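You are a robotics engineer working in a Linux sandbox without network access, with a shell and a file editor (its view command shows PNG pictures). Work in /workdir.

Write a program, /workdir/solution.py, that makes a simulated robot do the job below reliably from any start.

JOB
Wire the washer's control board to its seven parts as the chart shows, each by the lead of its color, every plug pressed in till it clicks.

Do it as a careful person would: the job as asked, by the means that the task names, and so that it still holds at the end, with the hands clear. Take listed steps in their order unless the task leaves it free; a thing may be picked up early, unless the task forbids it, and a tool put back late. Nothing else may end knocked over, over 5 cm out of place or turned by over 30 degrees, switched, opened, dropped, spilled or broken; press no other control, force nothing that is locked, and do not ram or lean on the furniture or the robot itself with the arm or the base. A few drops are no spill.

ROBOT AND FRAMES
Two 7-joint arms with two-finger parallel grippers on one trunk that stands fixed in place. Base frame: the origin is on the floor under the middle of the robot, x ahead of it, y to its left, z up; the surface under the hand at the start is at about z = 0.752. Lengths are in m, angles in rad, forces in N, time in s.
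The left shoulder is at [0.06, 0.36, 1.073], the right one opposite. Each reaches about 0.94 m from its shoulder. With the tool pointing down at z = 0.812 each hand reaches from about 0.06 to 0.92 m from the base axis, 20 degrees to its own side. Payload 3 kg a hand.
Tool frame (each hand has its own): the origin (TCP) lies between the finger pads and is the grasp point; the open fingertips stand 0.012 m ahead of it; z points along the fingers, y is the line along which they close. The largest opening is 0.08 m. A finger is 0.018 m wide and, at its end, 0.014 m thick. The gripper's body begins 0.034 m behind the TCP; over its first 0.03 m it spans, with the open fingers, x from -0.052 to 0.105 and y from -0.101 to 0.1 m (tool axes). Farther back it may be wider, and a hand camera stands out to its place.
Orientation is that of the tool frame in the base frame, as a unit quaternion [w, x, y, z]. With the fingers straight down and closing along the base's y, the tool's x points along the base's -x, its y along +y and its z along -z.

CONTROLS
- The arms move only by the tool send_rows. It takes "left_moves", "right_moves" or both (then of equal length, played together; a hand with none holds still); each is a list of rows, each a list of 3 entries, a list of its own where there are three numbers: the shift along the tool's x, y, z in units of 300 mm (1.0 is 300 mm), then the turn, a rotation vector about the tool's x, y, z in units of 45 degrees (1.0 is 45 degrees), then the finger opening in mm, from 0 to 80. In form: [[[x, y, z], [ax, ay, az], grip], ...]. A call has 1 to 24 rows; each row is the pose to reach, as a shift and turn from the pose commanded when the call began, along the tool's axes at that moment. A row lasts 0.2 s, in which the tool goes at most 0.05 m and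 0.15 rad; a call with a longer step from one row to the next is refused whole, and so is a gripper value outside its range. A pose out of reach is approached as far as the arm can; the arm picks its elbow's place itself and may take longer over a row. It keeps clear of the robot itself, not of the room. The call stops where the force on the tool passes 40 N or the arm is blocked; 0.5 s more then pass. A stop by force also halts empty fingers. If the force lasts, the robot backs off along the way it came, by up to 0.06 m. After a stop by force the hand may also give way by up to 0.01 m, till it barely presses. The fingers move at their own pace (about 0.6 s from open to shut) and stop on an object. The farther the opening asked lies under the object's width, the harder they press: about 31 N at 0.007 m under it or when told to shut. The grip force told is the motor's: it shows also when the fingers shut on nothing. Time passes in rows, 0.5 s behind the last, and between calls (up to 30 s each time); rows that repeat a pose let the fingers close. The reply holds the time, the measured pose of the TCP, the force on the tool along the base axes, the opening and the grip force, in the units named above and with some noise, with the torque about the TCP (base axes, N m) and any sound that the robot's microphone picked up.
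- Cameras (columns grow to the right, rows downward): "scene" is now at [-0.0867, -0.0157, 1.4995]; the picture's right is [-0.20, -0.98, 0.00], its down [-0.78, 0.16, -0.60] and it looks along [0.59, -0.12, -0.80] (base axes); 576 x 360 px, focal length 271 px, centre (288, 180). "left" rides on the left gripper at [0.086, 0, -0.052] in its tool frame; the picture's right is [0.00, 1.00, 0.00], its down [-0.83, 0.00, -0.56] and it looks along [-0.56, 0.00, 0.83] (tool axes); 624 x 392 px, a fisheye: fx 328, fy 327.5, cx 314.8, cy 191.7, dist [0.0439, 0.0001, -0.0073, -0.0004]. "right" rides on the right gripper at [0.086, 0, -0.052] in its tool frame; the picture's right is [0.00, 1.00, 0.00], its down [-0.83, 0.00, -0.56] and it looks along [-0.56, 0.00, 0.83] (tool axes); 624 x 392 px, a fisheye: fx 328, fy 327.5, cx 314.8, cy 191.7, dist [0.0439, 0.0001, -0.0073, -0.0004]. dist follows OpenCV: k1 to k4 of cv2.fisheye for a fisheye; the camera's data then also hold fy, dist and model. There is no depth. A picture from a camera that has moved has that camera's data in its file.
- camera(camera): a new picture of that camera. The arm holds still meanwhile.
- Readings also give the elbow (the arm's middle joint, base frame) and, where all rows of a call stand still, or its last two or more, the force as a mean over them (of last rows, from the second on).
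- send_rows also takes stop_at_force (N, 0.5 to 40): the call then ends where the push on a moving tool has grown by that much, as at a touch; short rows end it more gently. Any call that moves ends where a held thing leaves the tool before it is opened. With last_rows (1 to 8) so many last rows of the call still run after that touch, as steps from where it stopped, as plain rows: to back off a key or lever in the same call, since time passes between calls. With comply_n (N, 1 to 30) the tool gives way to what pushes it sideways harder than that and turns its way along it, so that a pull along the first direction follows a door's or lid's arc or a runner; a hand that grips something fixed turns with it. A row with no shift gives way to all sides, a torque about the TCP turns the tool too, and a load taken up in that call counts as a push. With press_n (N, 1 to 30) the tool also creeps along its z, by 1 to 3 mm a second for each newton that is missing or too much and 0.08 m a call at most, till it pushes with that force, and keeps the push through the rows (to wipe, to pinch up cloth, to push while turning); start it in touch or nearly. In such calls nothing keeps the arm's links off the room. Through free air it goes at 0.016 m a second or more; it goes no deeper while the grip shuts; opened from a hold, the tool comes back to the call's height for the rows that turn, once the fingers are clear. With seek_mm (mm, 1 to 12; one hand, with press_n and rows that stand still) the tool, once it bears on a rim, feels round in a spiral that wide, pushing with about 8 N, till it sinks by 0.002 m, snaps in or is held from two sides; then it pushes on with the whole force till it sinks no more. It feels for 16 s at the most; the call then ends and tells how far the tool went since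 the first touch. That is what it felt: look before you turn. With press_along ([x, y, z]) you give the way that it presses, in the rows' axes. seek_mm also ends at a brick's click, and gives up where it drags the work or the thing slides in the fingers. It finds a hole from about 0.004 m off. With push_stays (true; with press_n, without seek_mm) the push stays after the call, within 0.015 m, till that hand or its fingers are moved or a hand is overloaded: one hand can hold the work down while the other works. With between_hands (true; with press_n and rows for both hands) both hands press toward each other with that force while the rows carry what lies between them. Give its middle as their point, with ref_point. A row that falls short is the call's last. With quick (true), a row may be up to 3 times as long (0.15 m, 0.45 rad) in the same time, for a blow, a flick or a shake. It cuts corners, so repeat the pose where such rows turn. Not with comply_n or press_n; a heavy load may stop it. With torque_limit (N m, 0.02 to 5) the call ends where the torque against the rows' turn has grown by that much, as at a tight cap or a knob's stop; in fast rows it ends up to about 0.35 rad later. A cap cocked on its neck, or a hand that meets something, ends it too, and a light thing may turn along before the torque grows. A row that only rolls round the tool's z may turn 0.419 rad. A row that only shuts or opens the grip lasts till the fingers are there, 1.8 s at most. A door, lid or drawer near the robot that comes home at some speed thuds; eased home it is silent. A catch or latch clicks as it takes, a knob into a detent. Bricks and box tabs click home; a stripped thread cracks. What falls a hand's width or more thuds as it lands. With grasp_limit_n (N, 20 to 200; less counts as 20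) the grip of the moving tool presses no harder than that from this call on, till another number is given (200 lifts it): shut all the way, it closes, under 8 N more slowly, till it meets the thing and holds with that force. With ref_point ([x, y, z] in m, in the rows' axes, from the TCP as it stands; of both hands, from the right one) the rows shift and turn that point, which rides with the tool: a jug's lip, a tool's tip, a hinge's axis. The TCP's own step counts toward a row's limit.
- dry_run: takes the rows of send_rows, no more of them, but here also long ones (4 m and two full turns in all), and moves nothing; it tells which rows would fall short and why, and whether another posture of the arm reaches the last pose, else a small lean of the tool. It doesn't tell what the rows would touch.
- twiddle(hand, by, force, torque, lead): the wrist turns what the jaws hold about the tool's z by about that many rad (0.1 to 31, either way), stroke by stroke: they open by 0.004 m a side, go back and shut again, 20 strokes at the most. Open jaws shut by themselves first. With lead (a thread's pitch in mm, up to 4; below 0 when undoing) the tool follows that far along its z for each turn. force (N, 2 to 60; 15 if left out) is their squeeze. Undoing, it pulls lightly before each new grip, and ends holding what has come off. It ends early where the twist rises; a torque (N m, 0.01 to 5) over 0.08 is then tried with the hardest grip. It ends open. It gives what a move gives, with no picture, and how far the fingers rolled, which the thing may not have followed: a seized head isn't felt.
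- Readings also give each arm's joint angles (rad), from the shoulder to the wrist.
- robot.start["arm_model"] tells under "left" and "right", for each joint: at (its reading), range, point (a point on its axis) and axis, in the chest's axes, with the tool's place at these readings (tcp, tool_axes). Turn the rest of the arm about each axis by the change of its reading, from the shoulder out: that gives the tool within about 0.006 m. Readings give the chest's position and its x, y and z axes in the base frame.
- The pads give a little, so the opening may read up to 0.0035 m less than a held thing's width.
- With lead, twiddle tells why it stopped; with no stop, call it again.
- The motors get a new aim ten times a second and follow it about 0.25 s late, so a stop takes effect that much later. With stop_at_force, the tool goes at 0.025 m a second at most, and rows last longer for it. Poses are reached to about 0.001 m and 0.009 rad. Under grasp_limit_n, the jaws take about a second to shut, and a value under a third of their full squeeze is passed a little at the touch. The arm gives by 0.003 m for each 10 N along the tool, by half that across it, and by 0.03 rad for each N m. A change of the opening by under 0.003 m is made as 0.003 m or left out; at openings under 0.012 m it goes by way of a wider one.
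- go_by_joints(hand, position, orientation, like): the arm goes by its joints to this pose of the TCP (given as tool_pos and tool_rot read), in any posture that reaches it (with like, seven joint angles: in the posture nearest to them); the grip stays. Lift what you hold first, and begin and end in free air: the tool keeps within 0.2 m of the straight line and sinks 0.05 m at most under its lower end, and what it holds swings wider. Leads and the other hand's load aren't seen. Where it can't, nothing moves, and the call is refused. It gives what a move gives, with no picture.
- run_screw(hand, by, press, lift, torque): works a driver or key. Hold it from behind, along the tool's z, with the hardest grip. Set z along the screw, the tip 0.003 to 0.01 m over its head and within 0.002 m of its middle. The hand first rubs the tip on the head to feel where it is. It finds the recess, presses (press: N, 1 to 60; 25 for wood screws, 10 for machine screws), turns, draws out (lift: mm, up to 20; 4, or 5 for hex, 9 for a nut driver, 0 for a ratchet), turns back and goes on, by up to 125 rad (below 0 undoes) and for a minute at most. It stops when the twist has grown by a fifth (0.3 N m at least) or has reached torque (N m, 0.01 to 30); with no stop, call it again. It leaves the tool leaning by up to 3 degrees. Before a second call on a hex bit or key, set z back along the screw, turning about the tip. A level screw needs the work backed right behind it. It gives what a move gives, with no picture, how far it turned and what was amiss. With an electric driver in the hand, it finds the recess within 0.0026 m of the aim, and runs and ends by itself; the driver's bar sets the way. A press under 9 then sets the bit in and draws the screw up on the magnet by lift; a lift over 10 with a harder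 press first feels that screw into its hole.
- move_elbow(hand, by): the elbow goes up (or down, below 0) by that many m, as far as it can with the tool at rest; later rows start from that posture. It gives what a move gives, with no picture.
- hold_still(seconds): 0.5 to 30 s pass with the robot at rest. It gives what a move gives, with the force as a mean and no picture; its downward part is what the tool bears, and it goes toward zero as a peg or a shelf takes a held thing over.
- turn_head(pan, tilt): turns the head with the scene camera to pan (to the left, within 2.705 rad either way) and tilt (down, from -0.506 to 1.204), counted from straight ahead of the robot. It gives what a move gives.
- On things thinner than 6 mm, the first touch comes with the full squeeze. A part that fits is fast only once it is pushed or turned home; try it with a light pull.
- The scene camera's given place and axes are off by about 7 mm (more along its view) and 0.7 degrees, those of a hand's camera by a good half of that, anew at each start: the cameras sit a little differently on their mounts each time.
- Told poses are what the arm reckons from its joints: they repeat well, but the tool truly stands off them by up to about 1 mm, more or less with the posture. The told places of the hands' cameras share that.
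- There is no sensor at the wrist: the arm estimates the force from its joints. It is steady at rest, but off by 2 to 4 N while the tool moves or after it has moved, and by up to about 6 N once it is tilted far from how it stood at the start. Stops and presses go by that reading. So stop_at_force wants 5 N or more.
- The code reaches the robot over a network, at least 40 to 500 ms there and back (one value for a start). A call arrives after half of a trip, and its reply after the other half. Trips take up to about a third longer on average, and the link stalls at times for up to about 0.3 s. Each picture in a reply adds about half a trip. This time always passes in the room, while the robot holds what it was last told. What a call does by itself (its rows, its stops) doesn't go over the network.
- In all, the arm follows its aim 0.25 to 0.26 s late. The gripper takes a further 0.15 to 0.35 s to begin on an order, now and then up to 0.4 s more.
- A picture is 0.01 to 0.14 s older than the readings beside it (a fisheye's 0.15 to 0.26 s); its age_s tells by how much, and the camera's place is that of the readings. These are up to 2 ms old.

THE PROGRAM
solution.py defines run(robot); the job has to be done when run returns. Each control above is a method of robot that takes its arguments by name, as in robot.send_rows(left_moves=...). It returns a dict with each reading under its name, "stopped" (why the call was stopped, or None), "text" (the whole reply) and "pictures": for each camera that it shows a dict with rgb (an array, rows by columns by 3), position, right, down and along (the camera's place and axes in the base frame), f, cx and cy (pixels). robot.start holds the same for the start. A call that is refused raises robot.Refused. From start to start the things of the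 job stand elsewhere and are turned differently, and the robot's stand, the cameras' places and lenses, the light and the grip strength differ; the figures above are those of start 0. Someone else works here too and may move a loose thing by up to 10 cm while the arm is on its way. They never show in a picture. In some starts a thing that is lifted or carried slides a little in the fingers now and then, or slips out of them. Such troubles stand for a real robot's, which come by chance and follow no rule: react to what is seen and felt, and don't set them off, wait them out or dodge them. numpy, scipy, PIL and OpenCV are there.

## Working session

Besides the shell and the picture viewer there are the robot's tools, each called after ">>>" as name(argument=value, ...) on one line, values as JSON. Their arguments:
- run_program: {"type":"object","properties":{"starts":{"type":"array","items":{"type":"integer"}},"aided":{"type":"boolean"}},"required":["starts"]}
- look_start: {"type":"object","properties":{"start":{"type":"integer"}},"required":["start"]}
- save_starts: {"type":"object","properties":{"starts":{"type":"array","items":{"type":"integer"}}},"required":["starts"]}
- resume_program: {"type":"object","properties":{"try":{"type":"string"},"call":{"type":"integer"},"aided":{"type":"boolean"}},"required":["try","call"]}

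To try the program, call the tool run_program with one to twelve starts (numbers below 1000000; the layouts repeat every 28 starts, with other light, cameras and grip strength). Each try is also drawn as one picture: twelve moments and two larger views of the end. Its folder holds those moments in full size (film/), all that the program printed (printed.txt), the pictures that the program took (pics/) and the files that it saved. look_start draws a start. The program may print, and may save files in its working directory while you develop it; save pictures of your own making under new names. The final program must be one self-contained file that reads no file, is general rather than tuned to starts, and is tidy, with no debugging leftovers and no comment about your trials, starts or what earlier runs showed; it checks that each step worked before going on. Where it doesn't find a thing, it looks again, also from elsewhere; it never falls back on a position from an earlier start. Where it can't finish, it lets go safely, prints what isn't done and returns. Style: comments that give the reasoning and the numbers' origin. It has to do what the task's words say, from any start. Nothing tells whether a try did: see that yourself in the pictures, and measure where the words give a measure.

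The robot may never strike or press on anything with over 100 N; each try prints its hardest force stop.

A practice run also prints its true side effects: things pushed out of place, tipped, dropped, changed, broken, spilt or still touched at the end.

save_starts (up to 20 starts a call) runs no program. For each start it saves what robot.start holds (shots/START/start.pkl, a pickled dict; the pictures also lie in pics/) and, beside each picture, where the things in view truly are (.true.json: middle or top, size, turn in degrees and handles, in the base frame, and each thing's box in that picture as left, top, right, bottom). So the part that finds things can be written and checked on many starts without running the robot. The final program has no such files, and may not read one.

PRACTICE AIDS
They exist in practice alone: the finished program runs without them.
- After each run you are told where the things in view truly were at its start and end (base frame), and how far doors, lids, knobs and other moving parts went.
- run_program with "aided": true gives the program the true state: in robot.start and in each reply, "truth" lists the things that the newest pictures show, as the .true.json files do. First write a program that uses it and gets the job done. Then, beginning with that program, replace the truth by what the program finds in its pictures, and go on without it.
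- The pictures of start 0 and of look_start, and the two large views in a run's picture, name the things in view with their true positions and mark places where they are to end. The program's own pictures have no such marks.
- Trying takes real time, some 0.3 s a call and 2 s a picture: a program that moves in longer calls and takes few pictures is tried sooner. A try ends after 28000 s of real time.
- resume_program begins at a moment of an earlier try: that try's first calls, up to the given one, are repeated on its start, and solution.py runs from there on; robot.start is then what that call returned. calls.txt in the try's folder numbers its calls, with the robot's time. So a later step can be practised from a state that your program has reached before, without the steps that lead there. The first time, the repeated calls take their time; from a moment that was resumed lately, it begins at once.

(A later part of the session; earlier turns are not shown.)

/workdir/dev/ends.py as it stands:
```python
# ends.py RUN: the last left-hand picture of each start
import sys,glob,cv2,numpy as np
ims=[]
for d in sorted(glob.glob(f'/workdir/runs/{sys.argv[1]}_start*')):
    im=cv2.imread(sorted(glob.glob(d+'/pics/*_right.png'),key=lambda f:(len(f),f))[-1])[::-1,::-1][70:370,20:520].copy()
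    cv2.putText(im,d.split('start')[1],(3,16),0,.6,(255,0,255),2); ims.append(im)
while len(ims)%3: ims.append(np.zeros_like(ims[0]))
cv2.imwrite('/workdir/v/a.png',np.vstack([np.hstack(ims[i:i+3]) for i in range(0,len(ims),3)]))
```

```bash
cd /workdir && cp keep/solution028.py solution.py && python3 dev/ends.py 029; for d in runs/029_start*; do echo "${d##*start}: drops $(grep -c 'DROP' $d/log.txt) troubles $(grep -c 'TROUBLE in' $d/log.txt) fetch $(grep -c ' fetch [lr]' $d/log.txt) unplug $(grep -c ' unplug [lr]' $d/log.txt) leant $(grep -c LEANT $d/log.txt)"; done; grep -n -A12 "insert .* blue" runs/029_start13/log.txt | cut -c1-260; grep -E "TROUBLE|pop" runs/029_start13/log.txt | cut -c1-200
```

```text
0: drops 1 troubles 3 fetch 5 unplug 0 leant 0
13: drops 1 troubles 1 fetch 0 unplug 0 leant 0
20: drops 4 troubles 8 fetch 6 unplug 0 leant 0
22: drops 4 troubles 5 fetch 6 unplug 0 leant 0
23: drops 4 troubles 19 fetch 6 unplug 1 leant 0
24: drops 3 troubles 4 fetch 2 unplug 2 leant 0
25: drops 4 troubles 3 fetch 6 unplug 1 leant 0
26: drops 4 troubles 14 fetch 5 unplug 2 leant 0
27: drops 3 troubles 3 fetch 3 unplug 1 leant 0
5: drops 4 troubles 27 fetch 15 unplug 1 leant 0
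7: drops 4 troubles 13 fetch 6 unplug 1 leant 0
9: drops 4 troubles 6 fetch 4 unplug 2 leant 0
40: 167.9 #111 insert left blue
41- 168.9 #112    swing right off 0.9 dq 0.01 None
42- 169.9 #113    swing right off 1.0 dq 0.01 None
43- 171.0 #114    swing right off 0.6 dq 0.04 None
44- 172.0 #115    swing right off 0.8 dq 0.01 None
45- 173.0 #116    swing right off 0.9 dq 0.08 None
46- 184.8 #121    send_rows ['l'] stopped: stopped in row 14 (left hand): TOUCH heard: None [-1.  0.  2.] [-1.  1.  1.] []
47- 184.8 #121    play left miss [ 0.3  0.4 13.4] [-0.002  0.004  0.004]
48- 190.6 #122    send_rows ['l'] stopped: stopped in row 8 (left hand): SANK heard: snap [0. 1. 2.] [-1.  1.  0.] ['the left tool went since the first touch: [-0.003, -0.0006, -0.0114]']
49- 195.2 #125 straighten right blue [ 0.5802 -0.1124  0.9978]
50- 196.4 #126    swing right off 0.2 dq 0.01 None
51- 197.6 #127    swing right off 0.6 dq 0.02 None
52- 198.6 #128    swing right off 0.6 dq 0.03 None
--
59: 227.0 #146 insert right blue
60- 249.0 #155    send_rows ['r'] stopped: stopped in row 12 (right hand): TOUCH heard: None [ 0. -1. -0.] [0. 2. 1.] []
61- 249.0 #155    play right miss [-0.3  0.8 12.9] [0.004 0.    0.006]
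62- 256.3 #156    send_rows ['r'] stopped: stopped in row 8 (right hand): SANK heard: snap [-1.  1. -0.] [-2.  1.  3.] ['the right tool went since the first touch: [0.0004, -0.0002, -0.0066]']
63- 272.4 #166    swing left off 0.4 dq 0.05 None
64- 281.7 #174 lying ('left', 0.08, 0.33) [(0.0, 'orange', [0.398, 0.125, 4.355]), (1.0, 'green', [0.704, 0.241, 5.131]), (1.23, 'yellow', [0.623, 0.208, 4.765]), (1.5, 'orange', [0.437, 0.112, 4.427]), (2.0, 'green', [0.675, 0.21, 5.139]), (2.15, 'yellow', [0
65- 281.7 #174 plan ('orange', array([0.3981, 0.1253, 4.3545]), array([0.006 , 0.0166, 0.7854])) dry runs 0
66- 281.7 #174 pick left orange [0.3981 0.1253 4.3545] [0.006  0.0166 0.7854]
67- 281.7 #174 take left orange [0.3981 0.1253 4.3545]
68- 286.3 #177    fit take ['left23'] 0.79 start [0.3981 0.1253 4.3545] -> [0.3963 0.125  4.3723]
69- 293.1 #181    shut left 15.1
70- 302.7 #186 wire orange
71- 302.7 #186 straighten left orange [0.5352 0.1395 1.26  ]
 530.9 #315 TROUBLE DROP left green ['left', 'right'] ['bring', 'insert'] [ 0.   -0.13  0.12]
 564.1 #324  TROUBLE in insert : the plug did not click
```

View /workdir/v/a.png

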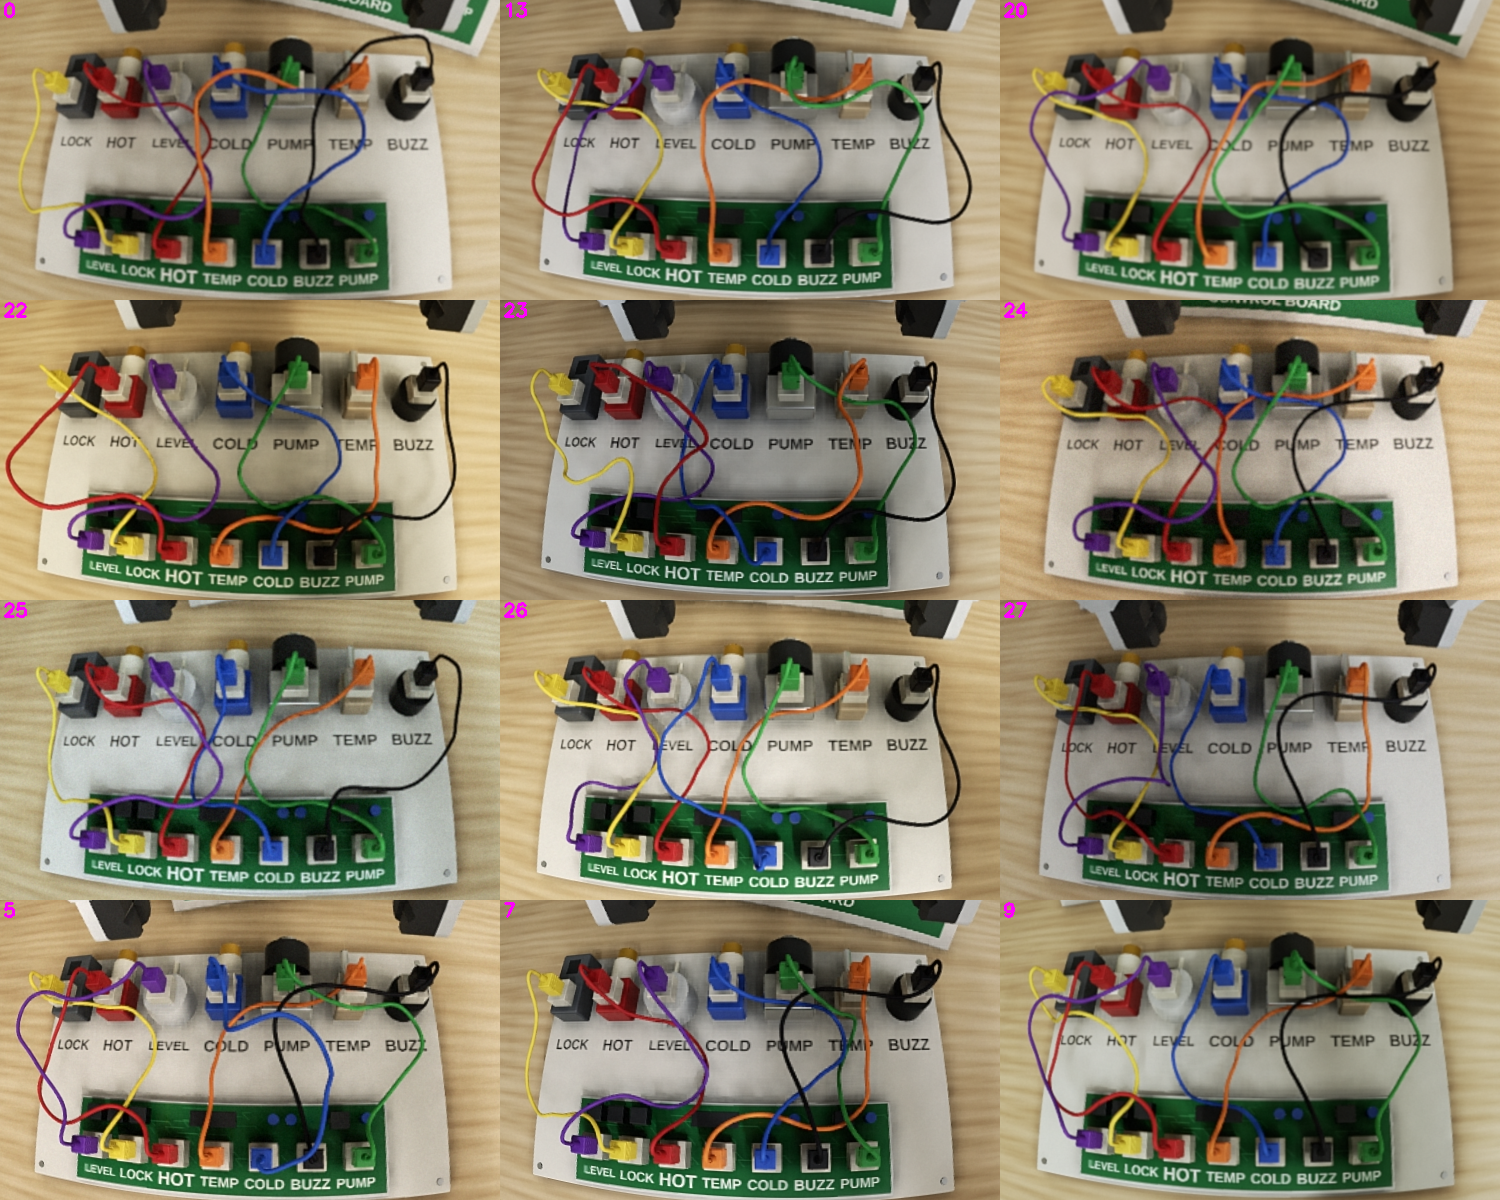

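```bash
cd /workdir && for s in 20 25 27; do echo "== $s"; grep -n -B7 -A4 -E "stopped: [^N].*(force on the tool|passed|block)" runs/029_start$s/log.txt | grep -v swing | cut -c1-280 | head -16; done; cat runs/029_start*/log.txt | grep "TROUBLE in" | sed -e 's/.*TROUBLE in //' -e 's/[0-9.]\+/N/g' | cut -c1-100 | sort | uniq -c | sort -rn
```

```text
== 20
154- 750.0 #369    shut right 0.0
161: 780.5 #380    send_rows ['r'] stopped: stopped in row 8 (right hand): the force on the tool passed its limit at 40 N (the readings are from after the stop) heard: None [-2.  2.  1.] [-0. -3. -0.] ['the right tool went since the first touch: [-0.003, 0.0005, 0.0]', 'stops so 
162- 783.0 #381    send_rows ['r'] stopped: None heard: None [-2.  2.  1.] [-0. -1. 27.] ['stops so far: 1, the hardest at 40 N']
163- 785.5 #382    send_rows ['r'] stopped: None heard: None [-2.  2.  1.] [-2. -2.  0.] ['stops so far: 1, the hardest at 40 N']
164- 787.4 #383  TROUBLE in insert : the plug did not click
165- 789.2 #384 straighten left orange [0.48   0.2399 1.26  ]
== 25
41- 169.8 #116 TROUBLE DROP left orange ['left', 'right'] ['bring', 'insert'] [-0.   -0.    0.11]
42- 172.8 #118    hold_still [] stopped: None heard: None [ 1. -0.  0.] [-1.  2. -0.] []
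43- 174.2 #119    shut left 0.0
44: 191.0 #122    send_rows ['l'] stopped: stopped in row 8 (left hand): the force on the tool passed its limit at 40 N (the readings are from after the stop) heard: None [0. 1. 1.] [-0.  1. -0.] ['the left tool went since the first touch: [-0.0032, 0.0074, 0.0]', 'stops so far: 
45- 193.2 #123    send_rows ['l'] stopped: None heard: None [ 2. -1. 28.] [-0.  1. -0.] ['stops so far: 1, the hardest at 40 N']
46- 195.4 #124    send_rows ['l'] stopped: None heard: None [ 0.  1. -0.] [-1.  1. -0.] ['stops so far: 1, the hardest at 40 N']
47- 197.0 #125  TROUBLE in insert : the plug did not click
48- 198.4 #126 straighten right orange [ 0.4845 -0.24    1.26  ]
== 27
285-1307.1 #664    fit straighten ['left44', 'right41'] 0.59 start [0.0108 0.0122 0.9076] -> [0.0104 0.0111 0.8597]
286-1313.1 #667    shut right 11.0
287-1319.2 #670    shut left 15.6
288-1320.5 #671    shut left 15.6
289-1326.5 #675 insert left red
290-1346.3 #683    send_rows ['l'] stopped: stopped in row 15 (left hand): TOUCH heard: None [-2. -1. -2.] [-1.  1. -0.] []
291-1346.3 #683    play left miss [ 0.2 -0.  10.9] [-0.004  0.     0.005]
292:1349.4 #684    send_rows ['l'] stopped: stopped in row 8 (left hand): the force on the tool passed its limit at 40 N (the readings are from after the stop) heard: snap [-1.  1. -2.] [-1.  1. -1.] ['the left tool went since the first touch: [-0.0002, 0.0001, -0.0082]', 'stops 
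294-1373.9 #699 lying ('right', 0.08, -0.33) [(0.0, 'purple', [0.36, -0.421, 1.483]), (0.0, 'purple', [0.318, -0.416, 1.462]), (0.0, 'black', [0.543, -0.467, 1.734]), (0.0, 'black', [0.584, -0.459, 1.792])]
295-1373.9 #699 plan ('purple', array([ 0.3595, -0.4213,  1.4832]), array([0.006 , 0.0166, 0.7854])) dry runs 0
296-1373.9 #699 pick right purple [ 0.3595 -0.4213  1.4832] [0.006  0.0166 0.7854]
     20 insert : the plug did not click
     15 take : something lies in the fingers' way
     15 pick : something lies in the fingers' way
     13 straighten : the nose was missed
     10 fetch : something lies in the fingers' way
      8 take : the plug is no longer where it was
      8 pick : the plug is no longer where it was
      8 catch : the hanging plug cannot be reached
      4 catch : no plug hangs there
      1 unplug : the left hand fell short by N m and N rad
      1 pick : stopped in row N (left hand): the held thing left the tool; the commanded pose is now the mea
      1 insert : stopped in row N (right hand): the held thing left the tool; the commanded pose is now the 
      1 catch : the right hand fell short by N m and N rad
      1 catch : the left hand fell short by N m and N rad
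```

```bash
cd /workdir && cat runs/029_start*/log.txt runs/026_start*/log.txt | grep "snap" | grep -o "first touch: \[.*\]'" | sed -e "s/first touch: \[//" -e "s/\]'//" | python3 -c "
import sys,numpy as np
a=np.array([[float(x) for x in l.split(',')] for l in sys.stdin])*1000
r=np.hypot(a[:,0],a[:,1]); print(len(a),np.percentile(r,[50,90,99,100]),np.percentile(a[:,2],[0,1,50,99,100])); print(np.sort(r)[-12:])"
```

```text
326 [0.5        1.44887467 3.81801169 4.34165867] [-15.2   -13.5    -7.95   -4.525  -3.8  ]
[2.82842712 3.05941171 3.10161248 3.17804972 3.25576412 3.31058907
 3.51283361 3.62215406 3.88329757 3.92937654 4.10487515 4.34165867]
```

```bash
cd /workdir && cat dev/ed.py; awk 'length>120{print FILENAME":"FNR": "$0}' src/*.py; python3 -m pyflakes --version; python3 -m black --version; python3 -m pycodestyle --version; cat dev/mock.py | head -60
```

```text
def sub(p,a,b):
    s=open(p).read(); assert s.count(a)==1,(p,a[:40],s.count(a)); open(p,'w').write(s.replace(a,b))
def cut(p,a,z,b):
    s=open(p).read(); i=s.index(a); j=s.index(z,i) if z else len(s); open(p,'w').write(s[:i]+b+s[j:])
src/20_picture.py:58:             pad = [[x, side * (opening / 2 + y), z] for x in (-0.011, 0.011) for y in (-0.002, 0.017) for z in (-0.014, 0.014)]
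src/35_chart.py:25:         slot, up, across = np.meshgrid(pitch * (3 - np.arange(7)), heights, np.linspace(-0.018, 0.018, 37), indexing="ij")
src/40_plug.py:34:             rows += [(middle + (n + m + along * t) * half, n, m, rounding, along @ half / 2) for t in (-0.8, -0.3, 0.3, 0.8)]
src/40_plug.py:61:         contrast = picture.at(plugs.place[k, None] + local @ plugs.axes[k].transpose(0, 2, 1), like) @ [0.5, 0.5, -0.5, -0.5]
src/40_plug.py:105:     leans = [(0, 0)] + [(lean * np.cos(a), lean * np.sin(a)) for lean in (0.75, 1.45) for a in rad(np.arange(0, 360, 45))]
src/45_arm.py:12: HAND_BOXES = np.array([[[-0.033, -0.102, -0.25], [0.033, 0.102, -0.034]], [[-0.053, -0.025, -0.25], [0.105, 0.025, -0.034]],
src/45_arm.py:63:             step = wish + (effect @ np.linalg.solve(effect.transpose(0, 2, 1) @ effect + 1e-4 * np.eye(6), rest))[..., 0]
src/45_arm.py:73:                           + 0.4 * ramp(out, -0.04, 0) + 0.3 * ramp(spare, 0.3, 0) + 2 * ramp(points[:, 3, 2], 1.1, 0.95))
src/45_arm.py:91:         flipping = 0.1 * (postures[:, [0, 2]] ** 2).sum(1) + ramp(abs(postures[:, 4]), 1.6, 2.8) + 0.5 * ramp(postures[:, 5], 0.4, -0.4)
src/45_arm.py:94:         return swing[1:steps[best] + 1, best % 2], postures[best], strain[best] - (at_start[0] if at_start[0] > 0.7 else 0)
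src/50_rig.py:109:             moves = {hand + "_moves": [row_to(self.pose(hand), pose, self.grip[hand]) for pose in rows[hand]] for hand in rows}
src/60_job.py:65:         return [self.rig.view(hand, panel.world([u, side * (v + aside), 0.045]), distance, panel.yaw + side * yaw, pitch)
src/60_job.py:89:                 picture = rig.view(hand, self.panel.world([0.3, 0, 0.15]), distance, self.panel.yaw - SIDE[hand] * 10, pitch)
src/60_job.py:106:         posts = np.concatenate([*(self.panel.sockets[:, None] + corners), self.panel.sockets[list(self.seated)] + 0.033 * Z])
src/62_table.py:49:                 choices.append((tangle + 1.5 * crowding + 2 * self.tries[colour] * self.random.random(), colour, values))
src/62_table.py:113:         path = [Pose(self.panel.world([u, side * v, height]), axes) for v, height in ((0.31, 0.42), (0.3, 0.3), (0.36, 0.16), (0.44, 0.05))]
src/62_table.py:135:                 ways += [(-100 * gap + abs(askew) / 40 + self.random.random(), Pose(middle + 0.009 * Z, attitude(heading + askew + flip, pitch)))
src/64_hands.py:22:             _, _, self.held[hand] = fit_plug([(p, likeness(p, colour)) for p in pictures], lambda values: tool @ gripped(values),
src/64_hands.py:40:             rig.move(**{vise: [rig.pose(vise).shifted(0.02 * back), upright.shifted(0.045 * back), upright.shifted(0.16 * back)]})
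src/64_hands.py:96:         rig.move(0.03, **{hand: [Pose([x, y + side * 0.09, 1.1], mine)], other: [Pose([x, y - side * 0.09, 1.1], theirs)]})
src/66_plugging.py:12:         poses = [hand_for(Pose(self.panel.sockets[socket], attitude(self.panel.yaw + yaw, 0)), in_hand(0)) for yaw in (0, 180)]
src/68_order.py:30:                 rig.move(0.035, **{hand: [rig.arms[hand].within_reach(Pose(tip + [0, side * 0.06, -0.02], attitude(0, 0)))]})
src/68_order.py:46:             self.rig.play({hand: self.rig.arms[hand].within_reach(Pose(self.panel.world([0.075, v, 0.2]), attitude(0, 0)))})
# offline run of the choreography on the arm model (no vision, no leads)
exec(open('/workdir/dev/off.py').read())
ST=pickle.load(open('/workdir/shots/0/start.pkl','rb'))
WIRING=dict(red=(2,8),orange=(3,12),yellow=(1,7),green=(6,11),blue=(4,10),purple=(0,9),black=(5,13))
class Fake:
    class Refused(Exception): pass
    def __init__(s,start,py):
        s.start=dict(start); s.A={h:Arm(start,h) for h in HANDS}; s.q={h:np.array(start[h+'_joint angles']) for h in HANDS}; s.w={h:.08 for h in HANDS}
        s.px,s.py=py; s.sill=9; s.out=-9; s.swings=0; s.log=[]; s.calls=0; s.start.update(s.reply()); s.low=9
    def pose(s,h): return s.A[h].links(s.q[h][None])[0].first()
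    def reply(s,heard=None):
        r=dict(stopped=None,heard=heard,text='',time=0)
        for h in HANDS:
            P=s.pose(h); r[h+'_tool_pos']=P.place; r[h+'_tool_rot']=np.roll(Rotation.from_matrix(P.axes).as_quat(),1); r[h+'_joint angles']=s.q[h].copy(); r[h+'_grip_width']=s.w[h]
        return r
    def note(s,h):
        T,P,A=s.A[h].links(s.q[h][None]); sd=SIDE[h]
        o=max((sd*P[0,[3,5],1]+.065*abs(A[0,[3,5],1])+.065).max(),(sd*T.first().point(HAND_POINTS)[:,1]).max())-sd*s.py
        if h=='left': s.sill=min(s.sill,np.linalg.norm(np.maximum(((P[0,1]+.075*A[0,1])[:2]-s.px*X[:2]-s.py*Y[:2]-SILL)*[1,-1],0))-.065)
        s.out=max(s.out,o); s.low=min(s.low,P[0,3,2])
    def send_rows(s,**k):
        s.calls+=1
        hs=[h for h in HANDS if h+'_moves' in k]; P={h:s.pose(h) for h in hs}
        for i in range(len(k[hs[0]+'_moves'])):
            bad=False
            for h in hs:
                r=k[h+'_moves'][i]; g=P[h]@Pose(np.array(r[0])*.3,turn(np.array(r[1])*rad(45)))
                s.q[h]=s.A[h].toward(s.q[h][None],g)[0][0]; s.w[h]=max(r[2]/1000,s.shut[h]) if r[2]==0 else r[2]/1000; s.note(h)
                a,b=apart(s.pose(h),g)
                if a>.003 or b>.02:
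                    s.q[h]=s.A[h].toward(s.q[h][None],g)[0][0]; a,b=apart(s.pose(h),g); bad|=a>.003 or b>.02
            if bad: break
        return s.reply('snap' if 'press_n' in k else None)
    shut={'left':.0155,'right':.0155}
    def go_by_joints(s,hand,position,orientation,like):
        g=Pose(position,Rotation.from_quat(np.roll(orientation,-1)).as_matrix()); q=np.array(like,float)[None]
        for _ in range(5): q=s.A[hand].toward(q,g)[0]
        q0=s.q[hand]; big=abs(q[0]-q0).max()>.5
        for t in np.linspace(0,1,8 if big else 2)[1:]: s.q[hand]=q0+t*(q[0]-q0); s.note(hand)
        if big: s.log.append(('reset',hand,np.round(q0,1).tolist()))
        s.swings+=1; return s.reply()
    def hold_still(s,seconds): return s.reply()
_w=Rig.width
def width(self,hand):
    if sys._getframe(1).f_code.co_name=='straighten' and self.robot.w[hand]<.02: return self.robot.nose
    return _w(self,hand)
Rig.width=width; Rig.look=lambda self,hand:None
likeness=lambda *a,**k:None
RND=np.random.default_rng(1)
def fit_plug(views,poses,start,spread,trust=0): return poses(start[None]).first(),.9,start
KINK=[0]
def loose_plug(views,places):
    a=RND.uniform(0,6.3); v=np.r_[places.mean(0)+RND.normal(0,.012,3),RND.uniform(0,2),KINK[0]*np.cos(a),KINK[0]*np.sin(a)]; return loose(v[None]).first(),.9,v
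def layout(s):
    st=pickle.load(open(f'/workdir/shots/{s}/start.pkl','rb')); pn,_=find_panel(Picture(st['pictures']['scene']))
    return st,np.round((pn.values[:2]-[.005,0])*20)/20+[.005,0]
def job_for(s,xy=None):
    st,p=layout(s); p=p if xy is None else xy
    f=Fake(st,p); j=Job(f); j.panel=Panel(*p,.7395,0); j.chart=Panel(p[0]+.36,p[1],.74,0); j.wiring=WIRING
    return j,f
python3.13: No module named pyflakes
python3.13: No module named black
python3.13: No module named pycodestyle
```

```bash
cd /workdir && grep -h "calibrate" runs/02[679]_start*/log.txt | sed -e 's/.*\[//' -e 's/\]//' | awk '{print $3}' | sort | uniq -c; grep -n "TABLE_Z\|lying(" src/*.py | cut -c1-150; sed -n 60,100p dev/mock.py; cat dev/off.py
```

```text
      2 0.7379
      1 0.7388
      2 0.7391
      2 0.7392
      1 0.7393
      3 0.7394
      3 0.7395
      3 0.7396
      1 0.7397
      2 0.7398
      4 0.7399
      2 0.74
      2 0.7401
      1 0.7402
      1 0.7404
      1 0.7409
      1 0.741
src/10_head.py:26:TABLE_Z = 0.74          # a first value only: the survey measures it from the sockets
src/20_picture.py:106:        light = np.log(picture.at(level_grid(xs, ys, TABLE_Z + z)).min(-1) + 20)
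src/20_picture.py:117:            best, panel = score[i, j], Panel(xs[i], ys[j], TABLE_Z, yaw)
src/35_chart.py:14:        return local @ turn(places[:, 2:] * Z).transpose(0, 2, 1) + np.insert(places[:, None, :2], 2, TABLE_Z, -1)
src/35_chart.py:34:    return wiring, Panel(*place[:2], TABLE_Z, place[2])
src/40_plug.py:77:def lying(values):
src/40_plug.py:80:    return Pose(np.insert(values[:, :2], 2, TABLE_Z + BODY / 2, 1) + axes[..., 2] * BODY_LENGTH / 2, axes)
src/40_plug.py:112:    like, grid = likeness(picture, colour), level_grid(xs, ys, TABLE_Z + 0.01)
src/40_plug.py:125:        start = headings[outline_score([(picture, like)], lying(headings), 0.004).argmax()]
src/40_plug.py:140:    grid = level_grid(corner[0] + step * np.arange(800), corner[1] + step * np.arange(800), TABLE_Z + 0.003)
src/60_job.py:57:            panel, holes = find_panel(self.rig.view("left", np.array([x, y, TABLE_Z + 0.045]), 0.36, 0, -20))
src/62_table.py:31:                    if self.on_bare_table(np.r_[values[:2], TABLE_Z])][:2]
src/62_table.py:36:        taken = np.concatenate([lying(end[None]).first().point(outline) for ends in found.values() for end in ends]
src/62_table.py:42:                plugs = lying(ends)
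src/62_table.py:47:                _, y, z = lying(values[None]).first().inverse().point(taken).T
src/62_table.py:63:            grasp = lying(values[None]).first() @ hold
src/62_table.py:71:        grasp = lying(values[None]).first() @ hold
src/62_table.py:102:            return rig.arms[hand].within_reach(Pose(np.r_[(start + by * out)[:2], TABLE_Z + height], axes))
    return j,f
_play=Rig.play
def play(self,goals,*a,**k):
    r=_play(self,goals,*a,**k)
    if r:
        fr=sys._getframe(1)
        while fr.f_code.co_name in('move','feel'): fr=fr.f_back
        h='left' if 'left' in r else 'right'
        self.robot.log.append((fr.f_code.co_name,fr.f_lineno,r[4:22],np.round(goals[h].place,2).tolist(),np.round(self.robot.q[h],1).tolist()))
    return r
Rig.play=play
def lead(j,f,hand,colour,values):
    f.nose=RND.choice([.0075,.011]); f.log.append(colour)
    j.look_down(hand,j.panel.world([.08,SIDE[hand]*.33,0]),.42); j.look_down(hand,np.r_[values[0],values[1]+SIDE[hand]*.085,.74],.24)
    plan=j.plan_grasp(hand,[(0,colour,values)])
    if not plan: f.log.append('NO PLAN'); return
    if plan[-1] is None: f.log.append('loose')
    try: j.pick(hand,*plan)
    except Trouble as t: f.log.append(('pick',str(t)))
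    try: j.wire(colour)
    except Trouble as t: f.log.append(('WIRE',str(t))); j.held={}; j.straight=set(); j.rig.park(*HANDS)
def whole(xy,s=0):
    j,f=job_for(s,xy)
    for h in HANDS: j.rig.arms[h].limit=ROOM+SIDE[h]*xy[1]; j.rig.arms[h].sill=SILL+xy
    j.rig.park(*HANDS)
    for hand,colour,u in (('left','blue',-.08),('left','orange',.03),('left','yellow',.12),('left','green',.24),('right','purple',-.08),('right','red',.05),('right','black',.15)):
        sd=SIDE[hand]; lead(j,f,hand,colour,np.array([xy[0]+u+RND.normal(0,.02),xy[1]+sd*RND.uniform(.25,.34),-sd*rad(90)+RND.uniform(-.5,.5)]))
    out=[];c=None
    for l in f.log:
        if l in COLOURS: c=l
        elif not out or (c,l[:3])!=(out[-1][0],out[-1][1][:3]): out.append((c,l))
    print(xy,'out',round(f.out,3),'sill',round(f.sill,3),'low',round(f.low,2),'swings',f.swings,'calls',f.calls,'open',j.open_leads())
    for o in out[:int(os.environ.get('N',6))]: print('    ',o)
if __name__=='__main__':
    for xy in eval(sys.argv[1]) if len(sys.argv)>1 else [(.355,.05),(.405,-.15),(.605,-.1),(.605,0),(.505,-.1)]: whole(np.array(xy))
# offline loader of the src modules
import glob,json,sys,time,pickle,os
exec(''.join(open(f).read() for f in sorted(glob.glob('/workdir/src/*.py'))))
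np.set_printoptions(precision=4,suppress=True,linewidth=170)
def raw(f):
    d=json.load(open(f[:-4]+'.json')); d['rgb']=cv2.imread(f)[:,:,::-1].copy(); return d
def survey9(s):
    D=f'runs/009_start{s}/pics/'
    panel=find_panel(Picture(raw(D+'000_scene.png')))
    files={h:sorted(glob.glob(D+f'*_{h}.png'))[1:] for h in HANDS}
    views={h:[Picture(raw(f)) for f in files[h][:5]] for h in HANDS}
    panel,mounts,rms=calibrate(views,panel)
    white={h:white_of(views[h][0],panel) for h in HANDS}
    return panel,mounts,rms,white,{h:[Picture(raw(f),mounts[h],white[h]) for f in files[h]] for h in HANDS}
def truth(s):
    out={}
    for c in ['scene','left','right']:
        for t in json.load(open(f'shots/{s%28}/pics/000_{c}.true.json'))['things']:
            if 'plug' in t['name']: out[tuple(t['centre'])]=t['name'].split()[0]
    return out
S9=[4,7,10,11,14,23,27]
def get9(s):
    v,mounts,white=pickle.load(open('/workdir/dev/cal9.pkl','rb'))[s]
    D=f'/workdir/runs/009_start{s}/pics/'
    return Panel(*v),{h:[Picture(raw(f),mounts[h],white[h]) for f in sorted(glob.glob(D+f'*_{h}.png'))[1:]] for h in HANDS}
def draw(im,pic,pose,sc=1,col=(0,255,255)):
    "im: BGR image scaled by sc, unflipped"
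    def box(hx,hy,z0,z1):
        C=np.array([[x,y,z] for x in(-hx,hx) for y in(-hy,hy) for z in(z0,z1)])
        uv=(pic.project(pose.point(C))+.5)*sc-.5
        for i in range(8):
            for b in(1,2,4):
                if not i&b: cv2.line(im,tuple((uv[i]*16).astype(int).tolist()),tuple((uv[i|b]*16).astype(int).tolist()),col,1,cv2.LINE_AA,4)
    box(BODY/2,BODY/2,-BODY_LENGTH,0); box(NOSE_WIDE/2,NOSE_NARROW/2,0,NOSE_LENGTH); box(0,0,-BODY_LENGTH-.008,-BODY_LENGTH)
def crop(pic,pose,size=220,metres=0.07,extra=()):
    c=pose.point([0,0,-.008]); uv=pic.project(c); px=metres*pic.focal[0]/np.linalg.norm(c-pic.place); sc=size/px
    im=cv2.resize(pic.data['rgb'][:,:,::-1].copy(),None,fx=sc,fy=sc,interpolation=cv2.INTER_CUBIC)
    draw(im,pic,pose,sc)
    for e in extra: draw(im,pic,e,sc,(255,0,255))
    return cv2.getRectSubPix(im,(size,size),tuple((uv*sc).tolist()))[::-1,::-1].copy()
def sheet(ims,cols,f='/workdir/v/a.png'):
    ims=list(ims)
    while len(ims)%cols: ims.append(np.zeros_like(ims[0]))
    cv2.imwrite(f,np.vstack([np.hstack(ims[i:i+cols]) for i in range(0,len(ims),cols)]))
def tool_of(pic):
    st=pickle.load(open('/workdir/shots/0/start.pkl','rb')); q=st['right_tool_rot']
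    T=Pose(st['right_tool_pos'],Rotation.from_quat(np.roll(q,-1)).as_matrix()); C=Pose(*Picture(st['pictures']['right']).told)
    return Pose(*pic.told)@(C.inverse()@T)
```

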